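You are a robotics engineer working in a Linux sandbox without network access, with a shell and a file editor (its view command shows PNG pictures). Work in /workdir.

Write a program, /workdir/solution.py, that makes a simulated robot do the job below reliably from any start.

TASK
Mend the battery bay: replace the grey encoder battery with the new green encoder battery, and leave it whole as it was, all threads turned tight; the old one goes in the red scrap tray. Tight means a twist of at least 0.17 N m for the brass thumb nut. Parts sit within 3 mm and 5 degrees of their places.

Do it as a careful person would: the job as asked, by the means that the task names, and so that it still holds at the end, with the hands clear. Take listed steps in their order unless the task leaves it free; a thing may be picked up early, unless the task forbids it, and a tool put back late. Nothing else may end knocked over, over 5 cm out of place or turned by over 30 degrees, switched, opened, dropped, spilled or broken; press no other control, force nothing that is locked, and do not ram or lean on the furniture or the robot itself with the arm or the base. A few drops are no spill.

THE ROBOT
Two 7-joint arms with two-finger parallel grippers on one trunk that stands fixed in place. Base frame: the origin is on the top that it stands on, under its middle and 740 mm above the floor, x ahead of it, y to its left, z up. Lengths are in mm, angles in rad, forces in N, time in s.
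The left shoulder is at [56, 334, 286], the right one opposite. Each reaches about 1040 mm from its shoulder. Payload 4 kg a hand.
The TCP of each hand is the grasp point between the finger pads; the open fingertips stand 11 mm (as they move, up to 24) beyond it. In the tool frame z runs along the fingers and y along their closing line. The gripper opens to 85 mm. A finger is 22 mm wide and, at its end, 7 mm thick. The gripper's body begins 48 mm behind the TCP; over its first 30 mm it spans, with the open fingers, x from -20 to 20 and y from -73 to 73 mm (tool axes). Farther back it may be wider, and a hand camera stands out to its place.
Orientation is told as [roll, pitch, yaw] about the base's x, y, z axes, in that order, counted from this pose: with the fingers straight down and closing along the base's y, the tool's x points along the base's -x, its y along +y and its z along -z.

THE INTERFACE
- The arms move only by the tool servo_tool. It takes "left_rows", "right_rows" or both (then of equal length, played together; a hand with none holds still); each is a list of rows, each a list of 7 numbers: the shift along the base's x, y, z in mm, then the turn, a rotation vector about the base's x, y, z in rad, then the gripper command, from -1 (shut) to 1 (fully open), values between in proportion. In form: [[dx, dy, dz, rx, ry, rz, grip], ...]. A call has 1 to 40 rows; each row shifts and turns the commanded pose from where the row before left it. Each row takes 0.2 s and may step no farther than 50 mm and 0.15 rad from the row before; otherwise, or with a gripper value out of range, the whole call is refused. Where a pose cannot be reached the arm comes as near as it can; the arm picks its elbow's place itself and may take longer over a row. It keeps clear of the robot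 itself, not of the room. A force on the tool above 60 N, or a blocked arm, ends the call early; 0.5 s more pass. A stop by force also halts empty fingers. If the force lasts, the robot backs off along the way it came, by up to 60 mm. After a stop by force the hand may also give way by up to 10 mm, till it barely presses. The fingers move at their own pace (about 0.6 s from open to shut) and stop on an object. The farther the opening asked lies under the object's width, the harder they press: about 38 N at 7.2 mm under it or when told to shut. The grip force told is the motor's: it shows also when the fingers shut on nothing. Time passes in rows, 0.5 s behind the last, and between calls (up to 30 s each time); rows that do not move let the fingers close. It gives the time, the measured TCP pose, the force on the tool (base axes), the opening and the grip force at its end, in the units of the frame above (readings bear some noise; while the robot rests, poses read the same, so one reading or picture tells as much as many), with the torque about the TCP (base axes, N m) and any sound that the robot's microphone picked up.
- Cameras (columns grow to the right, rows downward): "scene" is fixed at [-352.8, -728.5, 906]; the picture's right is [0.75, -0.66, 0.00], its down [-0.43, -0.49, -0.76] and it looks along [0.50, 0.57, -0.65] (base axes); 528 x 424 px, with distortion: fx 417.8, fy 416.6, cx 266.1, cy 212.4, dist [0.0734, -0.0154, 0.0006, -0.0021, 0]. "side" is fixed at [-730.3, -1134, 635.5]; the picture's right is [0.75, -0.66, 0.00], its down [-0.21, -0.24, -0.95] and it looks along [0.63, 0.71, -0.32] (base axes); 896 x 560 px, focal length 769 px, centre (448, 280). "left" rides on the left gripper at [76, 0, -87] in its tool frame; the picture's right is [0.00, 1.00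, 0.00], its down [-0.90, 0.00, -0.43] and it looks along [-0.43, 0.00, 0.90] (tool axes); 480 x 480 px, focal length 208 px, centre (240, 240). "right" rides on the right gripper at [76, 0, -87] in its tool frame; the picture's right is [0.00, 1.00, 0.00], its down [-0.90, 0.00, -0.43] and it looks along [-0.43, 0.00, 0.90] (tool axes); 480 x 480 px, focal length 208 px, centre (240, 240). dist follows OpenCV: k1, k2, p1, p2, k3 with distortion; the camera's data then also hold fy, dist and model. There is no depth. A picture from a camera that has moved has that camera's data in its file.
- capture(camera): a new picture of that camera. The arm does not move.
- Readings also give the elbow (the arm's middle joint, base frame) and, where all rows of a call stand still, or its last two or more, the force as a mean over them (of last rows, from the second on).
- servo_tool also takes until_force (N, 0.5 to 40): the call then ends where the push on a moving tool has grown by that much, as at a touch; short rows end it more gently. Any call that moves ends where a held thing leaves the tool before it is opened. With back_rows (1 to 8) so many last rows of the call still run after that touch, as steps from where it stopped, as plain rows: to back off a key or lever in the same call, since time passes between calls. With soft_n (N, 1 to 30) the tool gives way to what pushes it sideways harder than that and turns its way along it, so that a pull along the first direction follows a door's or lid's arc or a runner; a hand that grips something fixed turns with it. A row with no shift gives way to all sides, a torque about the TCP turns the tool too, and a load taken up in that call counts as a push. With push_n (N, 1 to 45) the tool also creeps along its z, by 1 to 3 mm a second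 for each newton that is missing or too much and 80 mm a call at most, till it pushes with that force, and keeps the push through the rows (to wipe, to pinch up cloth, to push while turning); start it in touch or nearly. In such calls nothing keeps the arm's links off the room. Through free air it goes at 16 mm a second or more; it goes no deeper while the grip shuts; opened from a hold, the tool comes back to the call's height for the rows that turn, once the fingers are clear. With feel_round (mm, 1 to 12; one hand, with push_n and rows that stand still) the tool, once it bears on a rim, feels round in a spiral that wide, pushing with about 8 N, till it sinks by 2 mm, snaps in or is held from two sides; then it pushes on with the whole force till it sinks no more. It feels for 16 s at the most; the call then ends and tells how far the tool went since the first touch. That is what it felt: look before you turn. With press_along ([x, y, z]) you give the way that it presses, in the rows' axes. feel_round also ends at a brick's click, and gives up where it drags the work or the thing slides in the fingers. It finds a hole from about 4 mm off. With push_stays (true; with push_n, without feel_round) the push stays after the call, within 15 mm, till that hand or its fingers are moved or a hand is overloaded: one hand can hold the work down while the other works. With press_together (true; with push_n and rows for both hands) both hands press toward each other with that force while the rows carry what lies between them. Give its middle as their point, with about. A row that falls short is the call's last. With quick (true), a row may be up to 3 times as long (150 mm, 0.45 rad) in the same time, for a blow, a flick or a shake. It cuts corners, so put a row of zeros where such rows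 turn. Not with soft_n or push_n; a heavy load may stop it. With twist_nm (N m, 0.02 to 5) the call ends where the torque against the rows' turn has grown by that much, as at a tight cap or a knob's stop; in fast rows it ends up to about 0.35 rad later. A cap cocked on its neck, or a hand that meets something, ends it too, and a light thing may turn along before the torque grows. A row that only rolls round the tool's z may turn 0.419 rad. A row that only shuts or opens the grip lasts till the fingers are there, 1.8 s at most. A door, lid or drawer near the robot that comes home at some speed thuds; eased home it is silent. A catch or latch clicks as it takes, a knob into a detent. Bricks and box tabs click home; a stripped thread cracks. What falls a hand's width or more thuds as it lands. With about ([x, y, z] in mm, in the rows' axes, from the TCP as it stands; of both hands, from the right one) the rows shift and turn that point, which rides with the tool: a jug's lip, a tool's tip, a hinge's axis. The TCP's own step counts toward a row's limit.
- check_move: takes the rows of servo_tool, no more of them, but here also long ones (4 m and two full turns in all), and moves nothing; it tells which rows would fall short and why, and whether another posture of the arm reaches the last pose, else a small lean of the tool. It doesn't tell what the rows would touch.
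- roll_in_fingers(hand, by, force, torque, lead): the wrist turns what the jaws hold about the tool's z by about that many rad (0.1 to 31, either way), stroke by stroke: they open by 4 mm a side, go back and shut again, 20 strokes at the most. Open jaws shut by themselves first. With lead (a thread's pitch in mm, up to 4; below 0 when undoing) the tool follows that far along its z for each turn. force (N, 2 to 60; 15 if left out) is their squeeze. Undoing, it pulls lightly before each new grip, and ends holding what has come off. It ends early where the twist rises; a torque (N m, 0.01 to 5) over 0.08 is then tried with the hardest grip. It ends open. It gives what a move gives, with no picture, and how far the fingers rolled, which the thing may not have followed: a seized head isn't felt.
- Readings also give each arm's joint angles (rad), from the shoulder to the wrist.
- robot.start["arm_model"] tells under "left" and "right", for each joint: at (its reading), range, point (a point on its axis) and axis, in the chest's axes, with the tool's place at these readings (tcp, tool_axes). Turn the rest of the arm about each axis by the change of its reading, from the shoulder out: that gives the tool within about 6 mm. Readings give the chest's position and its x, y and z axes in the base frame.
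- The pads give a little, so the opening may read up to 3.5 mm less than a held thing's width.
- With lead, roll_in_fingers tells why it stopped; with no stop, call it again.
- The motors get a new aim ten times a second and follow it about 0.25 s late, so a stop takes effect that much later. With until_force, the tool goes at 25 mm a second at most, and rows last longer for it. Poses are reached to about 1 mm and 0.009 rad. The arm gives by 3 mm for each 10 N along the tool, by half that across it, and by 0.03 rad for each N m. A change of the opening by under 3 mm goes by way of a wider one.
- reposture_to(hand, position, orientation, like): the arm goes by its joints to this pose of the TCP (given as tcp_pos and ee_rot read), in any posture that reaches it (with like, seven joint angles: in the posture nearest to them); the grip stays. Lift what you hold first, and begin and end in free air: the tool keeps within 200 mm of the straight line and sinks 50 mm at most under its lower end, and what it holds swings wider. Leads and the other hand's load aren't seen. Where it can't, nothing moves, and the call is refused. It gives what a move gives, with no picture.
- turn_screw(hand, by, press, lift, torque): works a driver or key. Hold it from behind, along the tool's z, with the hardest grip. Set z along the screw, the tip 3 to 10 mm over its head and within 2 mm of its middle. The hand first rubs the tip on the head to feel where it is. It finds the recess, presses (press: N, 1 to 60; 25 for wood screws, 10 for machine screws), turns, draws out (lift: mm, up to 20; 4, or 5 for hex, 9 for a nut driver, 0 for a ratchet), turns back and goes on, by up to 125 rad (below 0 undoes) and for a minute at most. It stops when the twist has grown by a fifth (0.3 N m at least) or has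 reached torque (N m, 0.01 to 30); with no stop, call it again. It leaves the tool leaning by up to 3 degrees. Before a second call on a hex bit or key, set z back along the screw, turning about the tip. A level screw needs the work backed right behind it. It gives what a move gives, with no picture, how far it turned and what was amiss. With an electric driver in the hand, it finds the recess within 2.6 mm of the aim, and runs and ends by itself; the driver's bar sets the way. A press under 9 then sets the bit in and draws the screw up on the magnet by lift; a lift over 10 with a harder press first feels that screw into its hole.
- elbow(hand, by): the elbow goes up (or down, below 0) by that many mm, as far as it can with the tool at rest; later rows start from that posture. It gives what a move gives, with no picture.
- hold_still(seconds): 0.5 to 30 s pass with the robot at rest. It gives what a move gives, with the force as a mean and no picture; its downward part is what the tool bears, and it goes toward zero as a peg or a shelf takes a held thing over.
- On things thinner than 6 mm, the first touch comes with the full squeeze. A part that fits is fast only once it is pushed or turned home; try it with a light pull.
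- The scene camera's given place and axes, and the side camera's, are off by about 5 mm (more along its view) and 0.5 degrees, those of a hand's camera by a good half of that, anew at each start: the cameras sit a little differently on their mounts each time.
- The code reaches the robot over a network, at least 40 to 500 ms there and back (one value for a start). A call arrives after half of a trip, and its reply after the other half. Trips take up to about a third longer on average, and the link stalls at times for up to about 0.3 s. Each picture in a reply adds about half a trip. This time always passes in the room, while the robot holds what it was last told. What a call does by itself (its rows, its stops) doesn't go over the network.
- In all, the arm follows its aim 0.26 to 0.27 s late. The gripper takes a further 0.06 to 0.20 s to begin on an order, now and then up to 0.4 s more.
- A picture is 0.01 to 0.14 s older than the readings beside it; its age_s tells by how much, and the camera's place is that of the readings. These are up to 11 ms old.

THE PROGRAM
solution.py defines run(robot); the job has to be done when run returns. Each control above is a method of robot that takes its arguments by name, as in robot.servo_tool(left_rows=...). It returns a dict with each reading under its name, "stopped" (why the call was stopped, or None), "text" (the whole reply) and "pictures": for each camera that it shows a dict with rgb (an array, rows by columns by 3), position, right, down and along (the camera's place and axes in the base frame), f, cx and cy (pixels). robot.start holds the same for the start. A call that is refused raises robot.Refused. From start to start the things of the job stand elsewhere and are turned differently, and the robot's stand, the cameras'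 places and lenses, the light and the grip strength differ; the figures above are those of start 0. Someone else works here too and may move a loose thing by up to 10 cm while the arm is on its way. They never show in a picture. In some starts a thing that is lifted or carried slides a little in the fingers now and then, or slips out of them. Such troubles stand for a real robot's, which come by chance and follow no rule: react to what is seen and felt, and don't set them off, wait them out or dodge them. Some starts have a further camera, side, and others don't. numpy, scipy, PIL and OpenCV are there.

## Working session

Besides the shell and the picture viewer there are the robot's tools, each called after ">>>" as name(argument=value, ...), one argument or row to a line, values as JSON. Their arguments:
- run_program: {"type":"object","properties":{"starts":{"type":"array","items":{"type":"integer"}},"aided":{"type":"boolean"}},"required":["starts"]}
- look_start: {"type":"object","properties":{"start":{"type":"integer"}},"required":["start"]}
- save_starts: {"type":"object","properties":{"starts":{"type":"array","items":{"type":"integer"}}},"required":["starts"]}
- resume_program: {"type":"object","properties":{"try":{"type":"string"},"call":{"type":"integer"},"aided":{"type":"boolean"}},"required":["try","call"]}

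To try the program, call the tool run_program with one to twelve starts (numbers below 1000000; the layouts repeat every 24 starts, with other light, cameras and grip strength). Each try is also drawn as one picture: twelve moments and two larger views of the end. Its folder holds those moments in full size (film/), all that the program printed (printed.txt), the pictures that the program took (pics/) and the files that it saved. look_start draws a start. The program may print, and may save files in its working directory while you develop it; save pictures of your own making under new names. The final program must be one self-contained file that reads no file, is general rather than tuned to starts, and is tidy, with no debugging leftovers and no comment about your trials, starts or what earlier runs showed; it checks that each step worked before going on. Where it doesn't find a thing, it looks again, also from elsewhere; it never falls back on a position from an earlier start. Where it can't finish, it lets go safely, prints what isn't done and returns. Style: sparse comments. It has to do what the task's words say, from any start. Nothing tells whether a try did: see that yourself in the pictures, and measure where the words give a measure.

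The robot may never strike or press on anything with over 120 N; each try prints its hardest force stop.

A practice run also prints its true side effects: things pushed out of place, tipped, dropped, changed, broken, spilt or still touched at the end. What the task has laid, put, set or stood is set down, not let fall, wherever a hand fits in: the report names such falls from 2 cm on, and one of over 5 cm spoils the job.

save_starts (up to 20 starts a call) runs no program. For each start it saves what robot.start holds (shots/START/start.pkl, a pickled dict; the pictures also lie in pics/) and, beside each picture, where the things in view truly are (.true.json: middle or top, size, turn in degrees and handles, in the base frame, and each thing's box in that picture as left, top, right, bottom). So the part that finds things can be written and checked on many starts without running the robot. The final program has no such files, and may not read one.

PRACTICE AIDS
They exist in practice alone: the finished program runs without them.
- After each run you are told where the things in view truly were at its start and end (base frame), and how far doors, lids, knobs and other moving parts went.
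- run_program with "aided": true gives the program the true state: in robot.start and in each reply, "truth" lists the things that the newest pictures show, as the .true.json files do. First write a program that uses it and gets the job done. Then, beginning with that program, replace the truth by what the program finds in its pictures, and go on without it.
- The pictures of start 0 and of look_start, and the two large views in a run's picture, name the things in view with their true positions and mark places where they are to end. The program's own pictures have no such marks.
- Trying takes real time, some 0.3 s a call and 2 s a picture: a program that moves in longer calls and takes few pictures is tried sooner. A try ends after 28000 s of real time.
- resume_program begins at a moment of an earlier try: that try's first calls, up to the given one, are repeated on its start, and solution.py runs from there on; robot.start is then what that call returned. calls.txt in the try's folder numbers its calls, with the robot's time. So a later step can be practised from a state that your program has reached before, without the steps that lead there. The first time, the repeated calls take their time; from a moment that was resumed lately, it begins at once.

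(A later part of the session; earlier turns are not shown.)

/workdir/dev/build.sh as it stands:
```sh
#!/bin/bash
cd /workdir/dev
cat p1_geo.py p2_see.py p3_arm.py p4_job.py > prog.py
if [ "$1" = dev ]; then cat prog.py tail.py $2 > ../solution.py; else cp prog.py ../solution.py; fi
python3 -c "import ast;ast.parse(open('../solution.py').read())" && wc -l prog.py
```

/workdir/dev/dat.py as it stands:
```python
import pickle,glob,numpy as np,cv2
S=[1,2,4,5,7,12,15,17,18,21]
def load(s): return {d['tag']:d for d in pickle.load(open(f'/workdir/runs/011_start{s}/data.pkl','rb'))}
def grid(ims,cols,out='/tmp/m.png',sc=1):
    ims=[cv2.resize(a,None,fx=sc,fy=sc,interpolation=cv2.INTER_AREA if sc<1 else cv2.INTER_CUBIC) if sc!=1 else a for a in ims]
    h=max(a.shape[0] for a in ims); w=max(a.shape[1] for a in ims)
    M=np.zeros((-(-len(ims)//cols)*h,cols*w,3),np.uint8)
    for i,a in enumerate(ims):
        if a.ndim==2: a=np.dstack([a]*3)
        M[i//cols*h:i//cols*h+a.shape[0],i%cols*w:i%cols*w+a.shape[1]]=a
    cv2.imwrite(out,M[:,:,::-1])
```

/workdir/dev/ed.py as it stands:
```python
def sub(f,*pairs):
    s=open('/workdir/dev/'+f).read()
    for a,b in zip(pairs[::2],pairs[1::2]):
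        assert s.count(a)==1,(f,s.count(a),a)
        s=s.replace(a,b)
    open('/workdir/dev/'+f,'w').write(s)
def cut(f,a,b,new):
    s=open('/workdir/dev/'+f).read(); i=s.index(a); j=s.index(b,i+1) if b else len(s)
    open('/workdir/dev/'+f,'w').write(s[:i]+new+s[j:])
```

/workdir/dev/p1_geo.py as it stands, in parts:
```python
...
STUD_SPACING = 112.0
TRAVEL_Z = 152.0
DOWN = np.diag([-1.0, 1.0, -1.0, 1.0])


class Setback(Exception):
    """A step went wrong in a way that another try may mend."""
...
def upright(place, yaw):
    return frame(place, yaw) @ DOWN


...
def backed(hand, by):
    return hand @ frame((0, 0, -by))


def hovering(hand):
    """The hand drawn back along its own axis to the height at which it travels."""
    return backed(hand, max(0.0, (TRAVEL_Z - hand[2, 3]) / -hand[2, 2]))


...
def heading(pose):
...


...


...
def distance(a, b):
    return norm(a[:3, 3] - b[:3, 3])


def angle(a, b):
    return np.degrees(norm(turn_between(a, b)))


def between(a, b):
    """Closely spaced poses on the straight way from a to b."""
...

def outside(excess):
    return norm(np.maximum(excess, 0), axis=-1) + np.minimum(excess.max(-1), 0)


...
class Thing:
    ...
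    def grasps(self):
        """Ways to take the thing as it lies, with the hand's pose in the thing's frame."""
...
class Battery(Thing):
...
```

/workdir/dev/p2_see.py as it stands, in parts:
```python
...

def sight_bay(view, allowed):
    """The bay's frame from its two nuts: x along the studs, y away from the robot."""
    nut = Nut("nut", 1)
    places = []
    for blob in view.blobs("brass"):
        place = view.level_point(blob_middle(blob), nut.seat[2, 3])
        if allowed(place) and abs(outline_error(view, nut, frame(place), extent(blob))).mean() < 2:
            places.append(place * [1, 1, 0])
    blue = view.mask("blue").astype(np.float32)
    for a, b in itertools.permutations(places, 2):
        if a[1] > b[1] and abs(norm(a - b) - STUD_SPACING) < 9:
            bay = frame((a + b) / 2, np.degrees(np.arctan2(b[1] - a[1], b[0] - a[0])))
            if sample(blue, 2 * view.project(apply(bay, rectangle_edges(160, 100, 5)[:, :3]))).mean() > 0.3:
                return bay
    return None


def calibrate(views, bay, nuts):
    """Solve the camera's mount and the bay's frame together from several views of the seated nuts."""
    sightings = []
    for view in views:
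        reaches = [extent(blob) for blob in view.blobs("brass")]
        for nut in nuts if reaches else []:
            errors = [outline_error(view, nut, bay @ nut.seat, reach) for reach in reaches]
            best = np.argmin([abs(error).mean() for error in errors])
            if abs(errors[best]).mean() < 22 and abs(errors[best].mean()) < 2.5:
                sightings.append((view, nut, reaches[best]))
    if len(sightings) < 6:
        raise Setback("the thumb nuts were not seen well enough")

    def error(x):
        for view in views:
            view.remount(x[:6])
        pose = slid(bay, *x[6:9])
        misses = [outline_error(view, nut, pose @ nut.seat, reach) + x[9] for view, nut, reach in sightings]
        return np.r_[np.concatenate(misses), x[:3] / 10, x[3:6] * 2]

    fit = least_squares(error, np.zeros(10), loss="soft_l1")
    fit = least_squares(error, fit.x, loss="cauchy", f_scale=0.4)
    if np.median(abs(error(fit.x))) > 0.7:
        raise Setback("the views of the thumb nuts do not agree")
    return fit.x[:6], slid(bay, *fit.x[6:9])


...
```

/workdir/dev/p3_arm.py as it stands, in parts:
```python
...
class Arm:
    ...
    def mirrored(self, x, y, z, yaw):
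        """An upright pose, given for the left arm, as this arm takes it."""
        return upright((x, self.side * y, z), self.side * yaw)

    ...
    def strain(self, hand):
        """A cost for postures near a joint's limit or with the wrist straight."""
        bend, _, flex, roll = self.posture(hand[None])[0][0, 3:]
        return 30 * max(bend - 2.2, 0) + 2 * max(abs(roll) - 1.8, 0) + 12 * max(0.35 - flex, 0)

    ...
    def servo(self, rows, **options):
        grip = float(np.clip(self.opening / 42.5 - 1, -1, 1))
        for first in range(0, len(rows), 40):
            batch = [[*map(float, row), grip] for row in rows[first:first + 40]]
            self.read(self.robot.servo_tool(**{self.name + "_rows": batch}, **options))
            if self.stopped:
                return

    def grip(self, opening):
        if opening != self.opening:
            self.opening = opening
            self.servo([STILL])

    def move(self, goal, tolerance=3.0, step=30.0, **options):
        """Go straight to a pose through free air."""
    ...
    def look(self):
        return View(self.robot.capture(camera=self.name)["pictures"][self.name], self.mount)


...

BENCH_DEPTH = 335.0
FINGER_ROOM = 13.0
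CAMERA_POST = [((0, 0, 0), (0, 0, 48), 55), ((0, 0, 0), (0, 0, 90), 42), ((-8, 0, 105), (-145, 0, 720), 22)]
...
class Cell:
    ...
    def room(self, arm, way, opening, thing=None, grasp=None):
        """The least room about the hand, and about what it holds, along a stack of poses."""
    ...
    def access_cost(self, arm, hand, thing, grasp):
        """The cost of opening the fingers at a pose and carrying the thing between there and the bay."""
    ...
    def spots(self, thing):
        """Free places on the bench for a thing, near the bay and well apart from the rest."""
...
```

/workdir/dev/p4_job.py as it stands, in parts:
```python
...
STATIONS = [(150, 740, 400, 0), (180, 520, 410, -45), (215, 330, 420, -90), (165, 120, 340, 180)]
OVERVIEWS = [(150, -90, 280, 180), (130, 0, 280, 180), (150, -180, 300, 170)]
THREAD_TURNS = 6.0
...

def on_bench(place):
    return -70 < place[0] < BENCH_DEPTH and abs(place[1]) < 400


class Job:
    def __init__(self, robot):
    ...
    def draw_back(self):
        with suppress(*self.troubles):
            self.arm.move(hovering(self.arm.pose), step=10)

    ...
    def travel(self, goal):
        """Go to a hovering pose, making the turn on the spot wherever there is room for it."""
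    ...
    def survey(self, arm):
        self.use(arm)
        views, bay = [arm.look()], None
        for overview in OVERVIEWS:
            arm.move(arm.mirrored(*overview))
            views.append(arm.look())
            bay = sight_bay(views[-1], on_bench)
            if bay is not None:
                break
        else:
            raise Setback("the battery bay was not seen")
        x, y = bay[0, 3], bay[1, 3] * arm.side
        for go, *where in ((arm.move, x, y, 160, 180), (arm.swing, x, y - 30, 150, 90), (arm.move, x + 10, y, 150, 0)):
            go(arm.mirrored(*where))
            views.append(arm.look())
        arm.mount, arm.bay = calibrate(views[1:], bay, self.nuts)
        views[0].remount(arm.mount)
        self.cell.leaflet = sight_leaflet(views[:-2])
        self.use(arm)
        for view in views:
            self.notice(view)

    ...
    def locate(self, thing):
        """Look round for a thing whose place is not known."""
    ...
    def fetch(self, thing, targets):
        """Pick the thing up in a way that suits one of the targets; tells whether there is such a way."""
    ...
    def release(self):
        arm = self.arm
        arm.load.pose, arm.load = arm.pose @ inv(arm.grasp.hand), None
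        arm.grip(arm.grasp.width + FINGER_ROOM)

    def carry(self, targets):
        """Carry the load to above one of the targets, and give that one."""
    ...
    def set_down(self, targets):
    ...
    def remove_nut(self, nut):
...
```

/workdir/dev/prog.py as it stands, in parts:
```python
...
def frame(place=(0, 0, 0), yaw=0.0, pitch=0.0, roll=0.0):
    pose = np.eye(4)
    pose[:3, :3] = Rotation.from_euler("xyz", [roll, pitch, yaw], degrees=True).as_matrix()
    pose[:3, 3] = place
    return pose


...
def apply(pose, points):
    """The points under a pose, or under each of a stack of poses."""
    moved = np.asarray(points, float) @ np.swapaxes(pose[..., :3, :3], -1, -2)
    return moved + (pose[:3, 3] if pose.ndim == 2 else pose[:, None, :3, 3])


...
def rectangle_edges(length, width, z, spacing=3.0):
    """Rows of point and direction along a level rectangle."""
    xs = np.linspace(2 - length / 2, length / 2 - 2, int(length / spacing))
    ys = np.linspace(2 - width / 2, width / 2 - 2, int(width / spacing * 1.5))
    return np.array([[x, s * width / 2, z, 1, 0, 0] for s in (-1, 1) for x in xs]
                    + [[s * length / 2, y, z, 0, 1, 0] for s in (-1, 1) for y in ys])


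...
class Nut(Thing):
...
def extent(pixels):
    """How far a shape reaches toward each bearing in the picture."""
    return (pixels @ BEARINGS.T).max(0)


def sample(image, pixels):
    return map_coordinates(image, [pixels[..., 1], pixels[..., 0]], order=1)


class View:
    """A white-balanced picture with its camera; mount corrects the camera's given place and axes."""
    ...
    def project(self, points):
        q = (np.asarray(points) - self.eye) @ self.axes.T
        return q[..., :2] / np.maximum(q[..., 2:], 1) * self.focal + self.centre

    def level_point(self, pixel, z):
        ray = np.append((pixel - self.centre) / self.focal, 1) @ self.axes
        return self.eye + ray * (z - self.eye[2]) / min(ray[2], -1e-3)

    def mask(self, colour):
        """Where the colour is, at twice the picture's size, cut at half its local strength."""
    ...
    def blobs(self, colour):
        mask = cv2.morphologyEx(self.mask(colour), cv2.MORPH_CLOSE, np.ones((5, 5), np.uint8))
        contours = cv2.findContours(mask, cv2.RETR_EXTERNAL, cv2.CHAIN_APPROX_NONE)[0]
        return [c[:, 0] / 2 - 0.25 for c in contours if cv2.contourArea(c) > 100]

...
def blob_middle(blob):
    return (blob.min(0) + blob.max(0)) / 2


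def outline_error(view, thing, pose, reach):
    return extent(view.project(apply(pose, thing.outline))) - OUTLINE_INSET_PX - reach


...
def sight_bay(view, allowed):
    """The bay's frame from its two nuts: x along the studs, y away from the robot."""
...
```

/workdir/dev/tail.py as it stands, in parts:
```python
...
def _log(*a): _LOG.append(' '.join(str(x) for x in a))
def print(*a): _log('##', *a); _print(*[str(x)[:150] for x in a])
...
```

```bash
cd /workdir/dev; cat > pk.py <<'E'
import pickle,glob,sys,os,cv2,types
from prog import *
from dat import grid
def pics(run):
    P=pickle.load(open(f'/workdir/runs/{run}/pics.pkl','rb'))
    F=sorted(f for f in glob.glob(f'/workdir/runs/{run}/pics/*.png') if not os.path.basename(f).startswith('000_'))
    F.sort(key=lambda f:int(os.path.basename(f).split('_')[0]))
    by={int(os.path.basename(f).split('_')[0]):f for f in F}
    for p in P: p['file']=by.get(p['n']); p['run']=run
    return [p for p in P if p['file']]
def rgb(p): return cv2.imread(p['file'])[:,:,::-1].copy()
def view(p): return View(dict(p['cam'],rgb=rgb(p)),p['mount'])
def true(p,name): return [t for t in p['truth'] or [] if name in t['name'] and 'centre' in t]
def pic(run,n): return [p for p in pics(run) if p['n']==n][0]
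def crop(p,place,r=50,sc=3,draw=None):
    v=view(p); c=np.clip(v.project(np.array(place,float)),r,480-r).astype(int); im=cv2.resize(rgb(p)[c[1]-r:c[1]+r,c[0]-r:c[0]+r],None,fx=sc,fy=sc,interpolation=cv2.INTER_CUBIC)
    if draw is not None:
        for q in v.project(draw): cv2.circle(im,tuple(np.int32((q-c+r+.5)*sc)),1,(255,0,255),-1)
    return im
E
python3 - <<'E'
from pk import *
ims=[]
for r in('013_start1','013_start3'):
    P=pics(r); print([(p['n'],p['hand'][0]) for p in P[:14]],len(P),len(pickle.load(open(f'/workdir/runs/{r}/pics.pkl','rb'))))
    for p in P[:14]:
        v=view(p)
        if p['pose'][2,3]>250 and sight_bay(v,on_bench) is None:
            ims.append(crop(p,(115,0,80),60,2)); nut=Nut('n',1)
            print(p['n'],[(v.level_point(blob_middle(b),90)[:2].round().tolist(),round(abs(outline_error(v,nut,frame(v.level_point(blob_middle(b),90)),extent(b))).mean(),1)) for b in v.blobs('brass') if abs(v.level_point(blob_middle(b),90)[0]-115)<20],sample(v.mask('blue').astype('f'),2*v.project(apply(frame((115,0,0),-90),rectangle_edges(160,100,5)[:,:3]))).mean().round(2))
grid(ims,5)
E
```

```text
[(15, 'r'), (19, 'r'), (21, 'r'), (23, 'r'), (44, 'l'), (46, 'l'), (57, 'l'), (88, 'l')] 8 26
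15 [([111.0, 237.0], np.float64(0.5))] 0.0
[(15, 'r'), (18, 'r'), (22, 'r'), (46, 'l'), (49, 'l'), (60, 'l'), (84, 'l'), (103, 'l'), (105, 'l')] 9 36
15 [([115.0, 237.0], np.float64(0.6))] 0.0
18 [([108.0, -17.0], np.float64(4.1))] 0.19
```

View /tmp/m.png

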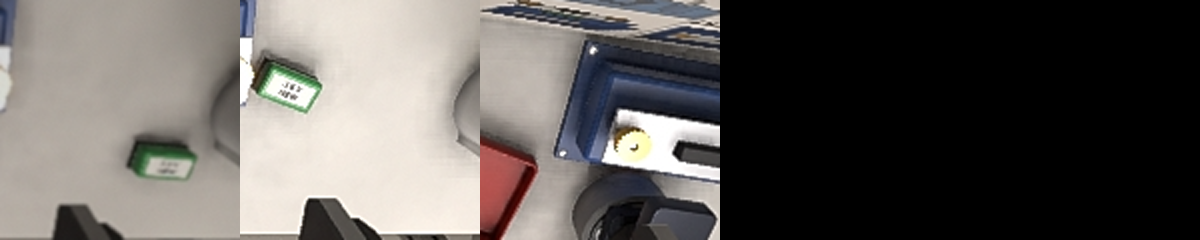

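```bash
cd /workdir/dev; ls ../runs/013_start1/pics | grep png | tr '\n' ' ' | cut -c1-300; python3 - <<'E'
from ed import *
sub('pk.py',"""    by={int(os.path.basename(f).split('_')[0]):f for f in F}
    for p in P: p['file']=by.get(p['n']); p['run']=run
""","""    assert len(F)==len(P),(run,len(F),len(P))
    for p,f in zip(P,F): p['file']=f; p['run']=run
""")
from pk import *
ims=[]
for r in sorted(glob.glob('/workdir/runs/01[23]_*')):
    r=r[14:]; P=[p for p in pics(r) if p['where'].startswith('survey') and p['pose'][2,3]>250]; o=''
    for p in P:
        v=View(dict(p['cam'],rgb=rgb(p)),np.zeros(6)); ok=sight_bay(v,on_bench) is not None; o+=p['hand'][0].upper() if ok else p['hand'][0]
        if not ok and r in('013_start1','013_start3'): ims.append(crop(p,(115,0,80),60,2))
    print(r,o,end=' | ')
grid(ims[:10],5)
E
```

```text
000_left.png 000_right.png 000_scene.png 000_side.png 011_right.png 013_right.png 015_right.png 018_right.png 019_right.png 021_right.png 023_right.png 026_right.png 028_right.png 041_left.png 044_left.png 046_left.png 049_left.png 051_left.png 057_left.png 059_left.png 069_left.png 072_left.png 076
012_start0 RRlL | 012_start18 RRLL | 012_start4 RRLL | 012_start7 RRlL | 013_start0 RRlL | 013_start1 RrrrrRlL | 013_start10 RRLL | 013_start11 RRLL | 013_start13 RRlL | 013_start2 RRlL | 013_start21 RRLL | 013_start3 RrrrrRlL | 013_start5 RRLL | 013_start6 RRLL | 013_start8 RRLL | 013_start9 RRLL | 
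```

View /tmp/m.png

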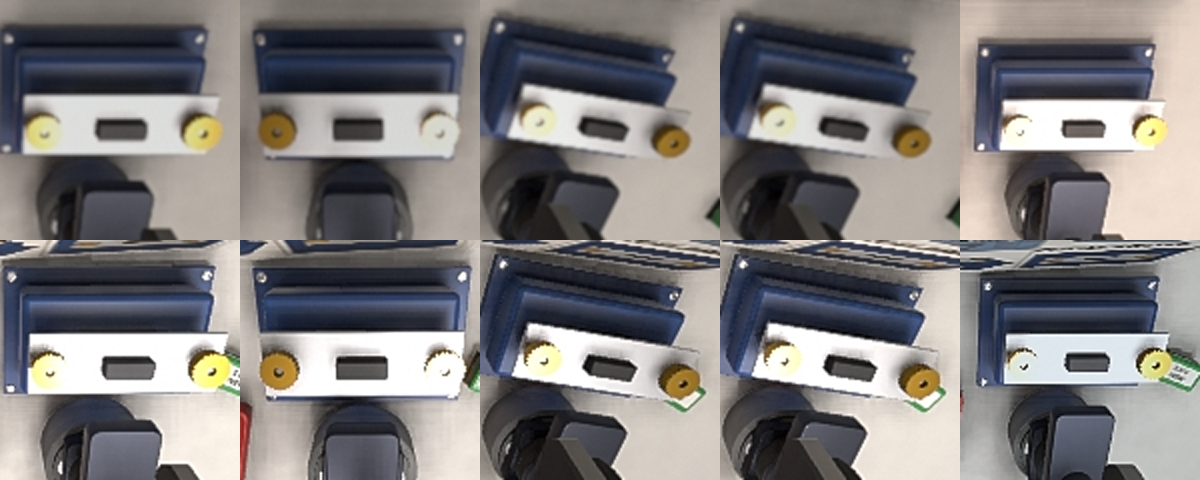

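```bash
cd /workdir/dev; python3 - <<'E'
from pk import *
ims=[]
P=[p for p in pics('013_start3') if p['n']>92]
for p in P[:6]:
    t=true(p,'green enc')[0]; ims.append(crop(p,t['centre'],50,2)); print(t)
for r in('012_start4','013_start9'):
    for p in pics(r):
        if p['load']: ims.append(crop(p,(p['pose']@inv(p['grasp']))[:3,3],100 if 'cov' in p['load'] else 50,1 if 'cov' in p['load'] else 2))
ims=ims[:17]
for r in('012_start4','012_start7','012_start18','012_start0'):
    for p in pics(r):
        if p['where']=='scrap/look': ims.append(crop(p,true(p,'grey enc')[0]['centre'],50,2))
        if p['where']=='fit_battery/leave_seated/look': ims.append(crop(p,true(p,'green enc')[0]['centre'],50,2))
grid(ims,6)
E
```

```text
{'name': 'green encoder battery', 'centre': [89.0, -169.0, 15.0], 'size': [52.0, 30.0, 25.0], 'yaw': -40.0, 'tilt': 90, 'foot_top_z': [0.0, 30.0]}
{'name': 'green encoder battery', 'centre': [89.0, -169.0, 15.0], 'size': [52.0, 30.0, 25.0], 'yaw': -40.0, 'tilt': 90, 'foot_top_z': [0.0, 30.0]}
{'name': 'green encoder battery', 'centre': [89.0, -169.0, 15.0], 'size': [52.0, 30.0, 25.0], 'yaw': -40.0, 'tilt': 90, 'foot_top_z': [0.0, 30.0]}
{'name': 'green encoder battery', 'centre': [89.0, -169.0, 15.0], 'size': [52.0, 30.0, 25.0], 'yaw': -40.0, 'tilt': 90, 'foot_top_z': [0.0, 30.0]}
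{'name': 'green encoder battery', 'centre': [89.0, -169.0, 15.0], 'size': [52.0, 30.0, 25.0], 'yaw': -40.0, 'tilt': 90, 'foot_top_z': [0.0, 30.0]}
{'name': 'green encoder battery', 'centre': [89.0, -169.0, 15.0], 'size': [52.0, 30.0, 25.0], 'yaw': -40.0, 'tilt': 90, 'foot_top_z': [0.0, 30.0]}
```

View /tmp/m.png

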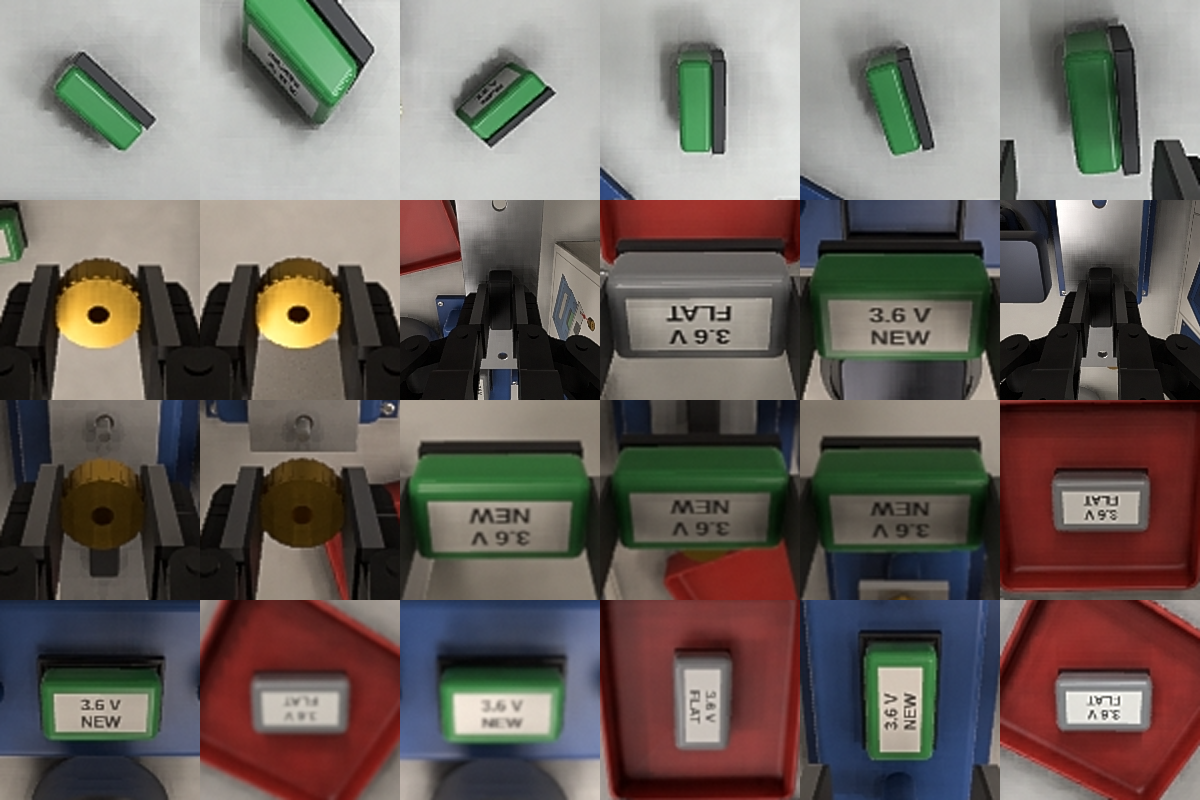

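```bash
cd /workdir/dev; python3 - <<'E'
from ed import *
sub('p4_job.py','OVERVIEWS = [(150, -90, 280, 180), (130, 0, 280, 180), (150, -180, 300, 170)]','OVERVIEWS = [(150, -90, 280, 180), (110, 0, 280, 150), (120, -150, 300, 130)]',
'''        views, bay = [arm.look()], None
        for overview in OVERVIEWS:
            arm.move(arm.mirrored(*overview))
            views.append(arm.look())
            bay = sight_bay(views[-1], on_bench)
            if bay is not None:
                break
''','''        views = [arm.look()]
        for overview in OVERVIEWS:
            arm.move(arm.mirrored(*overview))
            views.append(arm.look())
            bay = sight_bay(views[::-1])
            if bay is not None:
                break
''','''def on_bench(place):
    return -70 < place[0] < BENCH_DEPTH and abs(place[1]) < 400


''','')
sub('p3_arm.py','BENCH_DEPTH = 335.0\n','','''            if self.stopped:
                raise Setback(f"the {self.name} hand met something")
            if distance(self.pose, goal) > 15:''','''            if self.stopped and "left the tool" not in self.stopped:
                raise Setback(f"the {self.name} hand met something")
            if not self.stopped and distance(self.pose, goal) > 15:''')
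sub('p1_geo.py','TRAVEL_Z = 152.0\n','TRAVEL_Z = 152.0\nBENCH_DEPTH = 335.0\n','def outside(','''def on_bench(place):
    return -70 < place[0] < BENCH_DEPTH and abs(place[1]) < 400


def outside(''')
cut('p2_see.py','def sight_bay','def calibrate','''def sight_bay(views):
    """The bay's frame from its two nuts: x along the studs, y away from the robot."""
    nut = Nut("nut", 1)
    for view in views:
        places = []
        for blob in view.blobs("brass"):
            place = view.level_point(blob_middle(blob), nut.seat[2, 3])
            if on_bench(place) and abs(outline_error(view, nut, frame(place), extent(blob))).mean() < 2:
                places.append(place * [1, 1, 0])
        blue = view.mask("blue").astype(np.float32)
        for a, b in itertools.permutations(places, 2):
            if a[1] > b[1] and abs(norm(a - b) - STUD_SPACING) < 9:
                bay = frame((a + b) / 2, np.degrees(np.arctan2(b[1] - a[1], b[0] - a[0])))
                if sample(blue, 2 * view.project(apply(bay, rectangle_edges(160, 100, 5)[:, :3]))).mean() > 0.2:
                    return bay
    return None


''')
E
cat > x2.py <<'E'
_KEY = {'cover': 'battery cover', 'grey battery': 'grey enc', 'green battery': 'green enc'}
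_real = Job.sight
def _tsight(s, thing, view):
    if thing is s.tray: return _real(s, thing, view)
    T = [t for t in _PICS[-1]['truth'] if _KEY.get(thing.name, 'thumb') in t['name'] and 'centre' in t]
    if thing in s.nuts:
        o = s.nuts[thing is s.nuts[0]]
        T = [t for t in T if o.pose is None or norm(o.pose[:3, 3] - t['centre']) > 15]
    if not T or T[0]['centre'][2] < 0: return 0.0, None
    return 1.0, frame(T[0]['centre'], heading(thing.pose) if thing in s.nuts and thing.pose is not None else T[0]['yaw'])
Job.sight = _tsight
Battery.closing_axes = [frame(yaw=90), frame(yaw=270)]
_rng = np.random.default_rng(1)
def _drop(s, targets):
    arm, thing = s.arm, s.arm.load
    s.carry(s.cell.spots(thing)); arm.look()
    for pitch in _rng.permutation([15, -15] if thing is s.cover else [45, -45, 35, -35, 55, -55]):
        h = frame(arm.pose[:3, 3], heading(arm.pose), pitch) @ DOWN
        if s.cell.room(arm, between(arm.pose, h), 70, thing) > 10 and arm.strain(h) < 4: arm.move(h); break
    back = upright(arm.pose[:3, 3], heading(arm.pose))
    s.release(); thing.pose = None; arm.move(back); _photo(s, thing)
def _photo(s, thing):
    arm = s.arm; s.locate(thing)
    G = [g for g in thing.grasps() if lean(thing.pose @ g.hand) < 20 and s.cell.access_cost(s.arm, thing.pose @ g.hand, thing, g) < 12]
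    if G:
        g = min(G, key=lambda g: angle(thing.pose @ g.hand, s.arm.pose)); h = thing.pose @ g.hand
        s.arm.grip(g.width + 13); s.travel(hovering(h)); s.arm.look(); s.arm.move(backed(h, 40)); s.arm.look(); s.draw_back()
Job.set_down = _drop
def _again(s):
    def step(thing):
        try:
            if s.fetch(thing, s.cell.spots(thing)): s.set_down(None)
        except Failure as e: _log('FAIL', e)
    return step
def _nut(s):
    def step(n):
        try: s.remove_nut(n)
        except Failure as e: _log('FAIL', e)
    return step
_steps = Job.steps
Job.steps = lambda s: _steps(s)[:4] + [('n', _nut(s), n) for n in s.nuts] + [('again', _again(s), t) for t in [s.cover] + [s.old] * 4 + s.nuts * 2 + [s.new] * 2]
_persist = Job.persist
def _p(s, *a):
    try: _persist(s, *a)
    except Failure as e: _log('FAIL', e)
Job.persist = _p
E
./build.sh dev x2.py
```

```text
1138 prog.py
```

>>> run_program(
  starts=[3,13,9,14],
  aided=true,
)

```text
start 3: the program ran to its end; ended at 1249 s after 676 calls; force stops 0; side effects: eb flat was dropped, not set down; picture: runs/014_start3/film.png
truly, at the start (base frame, mm): battery cover middle [115.0, 0.0, 87.0], turned -90.0 degrees; green encoder battery middle [78.0, -121.0, 13.0], turned -112.0 degrees; brass thumb nut middle [115.0, 56.0, 90.0], turned -90.0 degrees; brass thumb nut middle [115.0, -56.0, 90.0], turned -90.0 degrees; grey encoder battery middle [115.0, 0.0, 63.0], turned -90.0 degrees; red scrap tray top [11.0, 173.0, 4.0], turned -103.0 degrees; gripper leaflet middle [214.0, -690.0, 133.0], turned -90.0 degrees; carton leaflet middle [234.0, 910.0, 133.0], turned -90.0 degrees; red tape gun middle [-86.0, 644.0, 29.0], turned 10.0 degrees
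truly, at the end (base frame, mm): battery cover middle [198.0, -300.0, 10.0], turned -90.0 degrees; green encoder battery middle [78.0, -121.0, 13.0], turned -112.0 degrees; brass thumb nut middle [106.0, -272.0, 8.0], turned 82.0 degrees; brass thumb nut middle [138.0, -157.0, 12.0], turned -120.0 degrees; grey encoder battery middle [131.0, -207.0, 13.0], turned -30.0 degrees; red scrap tray top [11.0, 173.0, 4.0], turned -103.0 degrees; gripper leaflet middle [214.0, -690.0, 133.0], turned -90.0 degrees; carton leaflet middle [234.0, 910.0, 133.0], turned -90.0 degrees; red tape gun middle [-86.0, 644.0, 29.0], turned 10.0 degrees
Setback: the grey battery slipped out of the fingers
Setback: the fingers did not get the right thumb nut
Setback: the right thumb nut is not where it was
Setback: the fingers did not get the right thumb nut
Setback: the fingers did not get the right thumb nut
Setback: the fingers did not get the right thumb nut
Setback: the right thumb nut is not where it was
Setback: the fingers did not get the right thumb nut
Setback: the fingers did not get the right thumb nut
Setback: the left hand fell short of its goal
Setback: the left hand fell short of its goal
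Setback: the left hand fell short of its goal
Setback: the left hand fell short of its goal
Setback: the left hand fell short of its goal
Setback: the left hand fell short of its goal
Setback: the left hand fell short of its goal
Setback: the left hand fell short of its goal
Setback: the fingers did not get the right thumb nut
Setback: the fingers did not get the right thumb nut
Setback: the fingers did not get the right thumb nut
Setback: the fingers did not get the right thumb nut
Setback: the fingers did not get the right thumb nut
Setback: the fingers did not get the right thumb nut
Setback: the fingers did not get the right thumb nut
Setback: the fingers did not get the right thumb nut
Setback: the left hand fell short of its goal
Setback: the left hand fell short of its goal
Setback: the left hand fell short of its goal
Setback: the left hand fell short of its goal
Setback: the left hand fell short of its goal
Setback: the left hand fell short of its goal
Setback: the left hand fell short of its goal
Setback: the left hand fell short of its goal
The battery bay is mended.

start 13: the program ran to its end; ended at 644 s after 321 calls; force stops 0; side effects: eb flat was dropped, not set down; picture: runs/014_start13/film.png
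truly, at the start (base frame, mm): battery cover middle [115.0, 0.0, 87.0], turned -90.0 degrees; green encoder battery middle [175.0, -216.0, 13.0], turned -165.0 degrees; brass thumb nut middle [115.0, 56.0, 90.0], turned -90.0 degrees; brass thumb nut middle [115.0, -56.0, 90.0], turned -90.0 degrees; grey encoder battery middle [115.0, 0.0, 63.0], turned -90.0 degrees; red scrap tray top [71.0, 188.0, 4.0], turned -70.0 degrees; gripper leaflet middle [214.0, -690.0, 133.0], turned -90.0 degrees; carton leaflet middle [234.0, 910.0, 133.0], turned -90.0 degrees; red tape gun middle [-86.0, 644.0, 29.0], turned 10.0 degrees
truly, at the end (base frame, mm): battery cover middle [45.0, -198.0, 10.0], turned 150.0 degrees; green encoder battery middle [222.0, -282.0, 15.0], turned 24.0 degrees; brass thumb nut middle [116.0, -115.0, 12.0], turned 119.0 degrees; brass thumb nut middle [244.0, -200.0, 8.0], turned -51.0 degrees; grey encoder battery middle [170.0, -114.0, 13.0], turned -88.0 degrees; red scrap tray top [71.0, 188.0, 4.0], turned -70.0 degrees; gripper leaflet middle [214.0, -690.0, 133.0], turned -90.0 degrees; carton leaflet middle [234.0, 910.0, 133.0], turned -90.0 degrees; red tape gun middle [-86.0, 644.0, 29.0], turned 10.0 degrees
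Setback: the green battery slipped out of the fingers
The battery bay is mended.

start 9: the program ran to its end; ended at 810 s after 389 calls; force stops 0; side effects: none; picture: runs/014_start9/film.png
truly, at the start (base frame, mm): battery cover middle [115.0, 0.0, 87.0], turned -90.0 degrees; green encoder battery middle [-1.0, -202.0, 13.0], turned -115.0 degrees; brass thumb nut middle [115.0, 56.0, 90.0], turned -90.0 degrees; brass thumb nut middle [115.0, -56.0, 90.0], turned -90.0 degrees; grey encoder battery middle [115.0, 0.0, 63.0], turned -90.0 degrees; red scrap tray top [74.0, 189.0, 4.0], turned -65.0 degrees; gripper leaflet middle [214.0, -690.0, 133.0], turned -90.0 degrees; carton leaflet middle [234.0, 910.0, 133.0], turned -90.0 degrees; red tape gun middle [-86.0, 644.0, 29.0], turned 10.0 degrees
truly, at the end (base frame, mm): battery cover middle [147.0, -199.0, 10.0], turned -91.0 degrees; green encoder battery middle [-6.0, -143.0, 13.0], turned -152.0 degrees; brass thumb nut middle [32.0, -330.0, 12.0], turned 55.0 degrees; brass thumb nut middle [207.0, -66.0, 12.0], turned 85.0 degrees; grey encoder battery middle [-76.0, -130.0, 26.0], turned -19.0 degrees; red scrap tray top [74.0, 189.0, 4.0], turned -65.0 degrees; gripper leaflet middle [214.0, -690.0, 133.0], turned -90.0 degrees; carton leaflet middle [234.0, 910.0, 133.0], turned -90.0 degrees; red tape gun middle [-86.0, 644.0, 29.0], turned 10.0 degrees
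Setback: the grey battery slipped out of the fingers
Setback: the fingers did not get the grey battery
Setback: the fingers did not get the grey battery
Setback: the fingers did not get the grey battery
Setback: the fingers did not get the grey battery
Setback: the fingers did not get the grey battery
Setback: the fingers did not get the grey battery
Setback: the fingers did not get the grey battery
The battery bay is mended.

start 14: the program ran to its end; ended at 911 s after 468 calls; force stops 0; side effects: eb flat was dropped, not set down; picture: runs/014_start14/film.png
truly, at the start (base frame, mm): battery cover middle [115.0, 0.0, 87.0], turned -90.0 degrees; green encoder battery middle [3.0, -142.0, 13.0], turned 12.0 degrees; brass thumb nut middle [115.0, 56.0, 90.0], turned -90.0 degrees; brass thumb nut middle [115.0, -56.0, 90.0], turned -90.0 degrees; grey encoder battery middle [115.0, 0.0, 63.0], turned -90.0 degrees; red scrap tray top [26.0, 143.0, 4.0], turned -78.0 degrees; gripper leaflet middle [214.0, -690.0, 133.0], turned -90.0 degrees; carton leaflet middle [234.0, 910.0, 133.0], turned -90.0 degrees; red tape gun middle [-86.0, 644.0, 29.0], turned 10.0 degrees
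truly, at the end (base frame, mm): battery cover middle [122.0, -202.0, 10.0], turned -61.0 degrees; green encoder battery middle [52.0, -132.0, 15.0], turned -79.0 degrees; brass thumb nut middle [65.0, -256.0, 11.0], turned 121.0 degrees; brass thumb nut middle [148.0, -119.0, 8.0], turned 49.0 degrees; grey encoder battery middle [151.0, 163.0, 13.0], turned 0.0 degrees; red scrap tray top [26.0, 143.0, 4.0], turned -78.0 degrees; gripper leaflet middle [214.0, -690.0, 133.0], turned -90.0 degrees; carton leaflet middle [234.0, 910.0, 133.0], turned -90.0 degrees; red tape gun middle [-86.0, 644.0, 29.0], turned 10.0 degrees
Setback: the left hand met something
Setback: the left hand met something
Setback: the left hand met something
The battery bay is mended.
```

```bash
cd /workdir/dev; ls; cat build.sh; cat p1_geo.py
```

```text
build.sh
dat.py
e1.py
e2.py
e3.py
e4.py
e5.py
e6.py
e7.py
e8.py
ed.py
lg.sh
lib0.py
mont.py
mounts.pkl
p1_geo.py
p2_see.py
p3_arm.py
p4_job.py
pk.py
prog.py
t1.py
t2.py
t3.py
t4.py
t5.py
t6.py
t7.py
tail.py
v0.py
x1.py
x2.py
#!/bin/bash
cd /workdir/dev
cat p1_geo.py p2_see.py p3_arm.py p4_job.py > prog.py
if [ "$1" = dev ]; then cat prog.py tail.py $2 > ../solution.py; else cp prog.py ../solution.py; fi
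python3 -c "import ast;ast.parse(open('../solution.py').read())" && wc -l prog.py
"""Mend the battery bay: swap the encoder battery, refit the cover and tighten both thumb nuts.

Lengths are in mm and angles in degrees unless named otherwise; poses are 4 x 4 matrices.
"""
import itertools
from contextlib import suppress
from typing import NamedTuple

import cv2
import numpy as np
from numpy.linalg import inv, norm
from scipy.ndimage import map_coordinates
from scipy.optimize import least_squares
from scipy.spatial.transform import Rotation

TIGHT_NM = 0.34
PITCH = 1.0
STUD_SPACING = 112.0
TRAVEL_Z = 152.0
BENCH_DEPTH = 335.0
DOWN = np.diag([-1.0, 1.0, -1.0, 1.0])


class Setback(Exception):
    """A step went wrong in a way that another try may mend."""


class Failure(Exception):
    """The job cannot be finished."""


# ---------------------------------------------------------------- geometry

def frame(place=(0, 0, 0), yaw=0.0, pitch=0.0, roll=0.0):
    pose = np.eye(4)
    pose[:3, :3] = Rotation.from_euler("xyz", [roll, pitch, yaw], degrees=True).as_matrix()
    pose[:3, 3] = place
    return pose


def upright(place, yaw):
    return frame(place, yaw) @ DOWN


def shifted(pose, by):
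    return frame(by) @ pose


def raised(pose, by):
    return shifted(pose, (0, 0, by))


def at_height(pose, z):
    return raised(pose, z - pose[2, 3])


def backed(hand, by):
    return hand @ frame((0, 0, -by))


def hovering(hand):
    """The hand drawn back along its own axis to the height at which it travels."""
    return backed(hand, max(0.0, (TRAVEL_Z - hand[2, 3]) / -hand[2, 2]))


def apply(pose, points):
    """The points under a pose, or under each of a stack of poses."""
    moved = np.asarray(points, float) @ np.swapaxes(pose[..., :3, :3], -1, -2)
    return moved + (pose[:3, 3] if pose.ndim == 2 else pose[:, None, :3, 3])


def wrap(angle):
    return (angle + 180) % 360 - 180


def heading(pose):
    return np.degrees(np.arctan2(-pose[..., 0, 1], pose[..., 1, 1]))


def lean(hand):
    return np.degrees(np.arccos(np.clip(-hand[..., 2, 2], -1, 1)))


def turn_between(a, b):
    return Rotation.from_matrix(b[:3, :3] @ a[:3, :3].T).as_rotvec()


def distance(a, b):
    return norm(a[:3, 3] - b[:3, 3])


def angle(a, b):
    return np.degrees(norm(turn_between(a, b)))


def between(a, b):
    """Closely spaced poses on the straight way from a to b."""
    share = np.linspace(0, 1, 2 + int(max(distance(a, b) / 12, angle(a, b) / 8)))[:, None]
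    poses = np.tile(np.eye(4), (len(share), 1, 1))
    poses[:, :3, :3] = Rotation.from_rotvec(share * turn_between(a, b)).as_matrix() @ a[:3, :3]
    poses[:, :3, 3] = a[:3, 3] + share * (b[:3, 3] - a[:3, 3])
    return poses


def ring(radius, z, count=32):
    a = np.arange(count) * 2 * np.pi / count
    return np.c_[radius * np.cos(a), radius * np.sin(a), np.full(count, float(z))]


def rounded(length, width, radius, z):
    return np.vstack([ring(radius, z, 12) + [x * (length / 2 - radius), y * (width / 2 - radius), 0]
                      for x in (-1, 1) for y in (-1, 1)])


def rectangle_edges(length, width, z, spacing=3.0):
    """Rows of point and direction along a level rectangle."""
    xs = np.linspace(2 - length / 2, length / 2 - 2, int(length / spacing))
    ys = np.linspace(2 - width / 2, width / 2 - 2, int(width / spacing * 1.5))
    return np.array([[x, s * width / 2, z, 1, 0, 0] for s in (-1, 1) for x in xs]
                    + [[s * length / 2, y, z, 0, 1, 0] for s in (-1, 1) for y in ys])


def circle_edges(x, z, radius):
    unit = ring(1, 0, 24)
    return np.c_[unit * radius + [x, 0, z], -unit[:, 1], unit[:, 0], unit[:, 2]]


def on_bench(place):
    return -70 < place[0] < BENCH_DEPTH and abs(place[1]) < 400


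def outside(excess):
    return norm(np.maximum(excess, 0), axis=-1) + np.minimum(excess.max(-1), 0)


def box_gap(points, pose, half):
    return outside(abs((points - pose[:3, 3]) @ pose[:3, :3]) - half)


def rod_gap(points, a, b, radius):
    length = norm(np.subtract(b, a))
    offset, axis = points - np.add(a, b) / 2, np.subtract(b, a) / length
    return outside(np.stack([norm(np.cross(offset, axis), axis=-1) - radius, abs(offset @ axis) - length / 2], -1))


def fingertip(opening):
    """How far the fingertips stand beyond the TCP."""
    return np.sqrt(57.15 ** 2 - (opening / 2 - 5.3) ** 2) - 33.0


def hand_balls(opening):
    """The hand as rows of x, y, z and radius in the tool frame."""
    y, tip = opening / 2, fingertip(opening)
    finger = [(7.5, y + 3.5, tip - 3.5, 3.7), (0, y + 3.5, tip - 3.5, 3.7), (6, y + 5, tip - 13, 5),
              (5, y + 6, tip - 24, 6.5), (4, y + 10, tip - 39, 10), (5, y + 18, tip - 57, 15),
              (8, 52 + y / 4, y / 2.5 - 88, 12), (0, 20, -70, 22)]
    balls = [(a * x, b * y, z, r) for x, y, z, r in finger for a in (-1, 1) for b in (-1, 1)]
    balls += [(0, 0, z, 39) for z in range(-100, -280, -30)] + [(0, 0, -310, 56), (74, 0, -104, 23)]
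    return np.array(balls + [(52, y, -150, 18) for y in (-32, 0, 32)])


# ---------------------------------------------------------------- the things

class Grasp(NamedTuple):
    hand: np.ndarray
    width: float
    cost: float


class Targets(NamedTuple):
    poses: np.ndarray
    costs: np.ndarray
    lean: float
    taken_again: bool = False


class Thing:
    """A loose thing. Its origin is the middle of the block that the fingers take it by."""
    half = None
    colour = None
    outline = None
    grip_depth = 19.0
    closing_axes = [frame(yaw=yaw) for yaw in (0, 180)]

    def __init__(self, name):
        self.name = name
        self.pose = None
        self.seated = False

    def boxes(self):
        return [(np.eye(4), self.half)]

    def corners(self):
        """Points spread over the thing's outside."""
        return np.vstack([apply(pose, list(itertools.product(*[np.linspace(-h, h, 2 + int(h / 12)) for h in half])))
                          for pose, half in self.boxes()])

    def resting(self, pose, floor=0.0):
        return raised(pose, floor - apply(pose, self.corners())[:, 2].min())

    def width(self, axis):
        return 2 * norm(self.half * axis)

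    def plain_grasp(self, side):
        """The upright grasp with which the arm of that side best seats the thing."""
        return Grasp(backed(upright((0, 0, 0), 90 + 90 * side), self.grip_depth), 2 * self.half[1], 0)

    def grasps(self):
        """Ways to take the thing as it lies, with the hand's pose in the thing's frame."""
        for turn in self.closing_axes:
            closing = self.pose @ turn
            if abs(closing[2, 1]) > 0.4:
                continue
            width = self.width(turn[:3, 1])
            for pitch in (0,) if self.seated else (0, 15, -15, 30, -30, 45, -45):
                hand = frame(self.pose[:3, 3], heading(closing), pitch) @ DOWN
                yield Grasp(inv(self.pose) @ backed(hand, self.grip_depth + abs(pitch) / 7), width,
                            abs(pitch) / 6 + width / 10)


class Nut(Thing):
    half = np.array([12.0, 12.0, 8.0])
    colour = "brass"
    outline = np.vstack([ring(12.9, -5), ring(12.9, 6.3), ring(11.3, 8)])
    closing_axes = [frame(yaw=yaw) for yaw in range(0, 360, 30)]
    entry = 18.0

    def __init__(self, name, side):
        super().__init__(name)
        self.seat = frame((side * STUD_SPACING / 2, 0, 90))
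        self.rise = 0.0


class Battery(Thing):
    half = np.array([26.0, 15.0, 12.5])
    outline = np.vstack([rounded(52.4, 30.4, 4.5, -3.3), rounded(52.4, 30.4, 4.5, 8.3),
                         rounded(49.8, 27.8, 3.2, 11.3), rounded(43.8, 21.8, 0.2, 12.7)])
    grip_depth = 22.0
    closing_axes = [frame(yaw=yaw) for yaw in range(0, 360, 90)]
    seat = frame((0, 0, 62.5))
    entry = 12.0

    def __init__(self, name, colour):
        super().__init__(name)
        self.colour = colour


class Cover(Thing):
    half = np.array([17.0, 7.0, 7.0])
    edges = np.vstack([rectangle_edges(140, 46, -7, 4.0), circle_edges(-STUD_SPACING / 2, -7, 3.6),
                       circle_edges(STUD_SPACING / 2, -7, 3.6)])
    seat = frame((0, 0, 89))
    entry = 22.0

    def boxes(self):
        return super().boxes() + [(frame((0, 0, -9.5)), np.array([70.0, 23.0, 2.5]))]


class Tray(Thing):
    half = np.array([60.0, 55.0, 12.5])
    colour = "red"
    floor = 4.0
    outline = np.vstack([rounded(121, 111, 10, -10.5), rounded(121, 111, 10, 11)])

    def boxes(self):
        walls = [(frame((s * 57.5, 0, 0)), np.array([2.5, 55, 12.5])) for s in (-1, 1)]
        walls += [(frame((0, s * 52.5, 0)), np.array([60, 2.5, 12.5])) for s in (-1, 1)]
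        return walls


class Leaflet:
    """The leaning card behind the bay; its frame has x into the card and z up its slope."""
    slope = 18.0
    half = np.array([40.0, 230.0, 140.0])

    def __init__(self, x, y, yaw):
        self.foot = frame((x, 0, 0), yaw) @ frame((0, y, 0), pitch=self.slope)
        self.pose = self.foot @ frame((self.half[0], 0, self.half[2]))

    def hides(self, eye, point):
        a, b = apply(inv(self.foot), [eye, point])
        if a[0] * b[0] >= 0:
            return False
        hit = a + (b - a) * a[0] / (a[0] - b[0])
        return abs(hit[1]) < self.half[1] - 15 and hit[2] < 2 * self.half[2]
```

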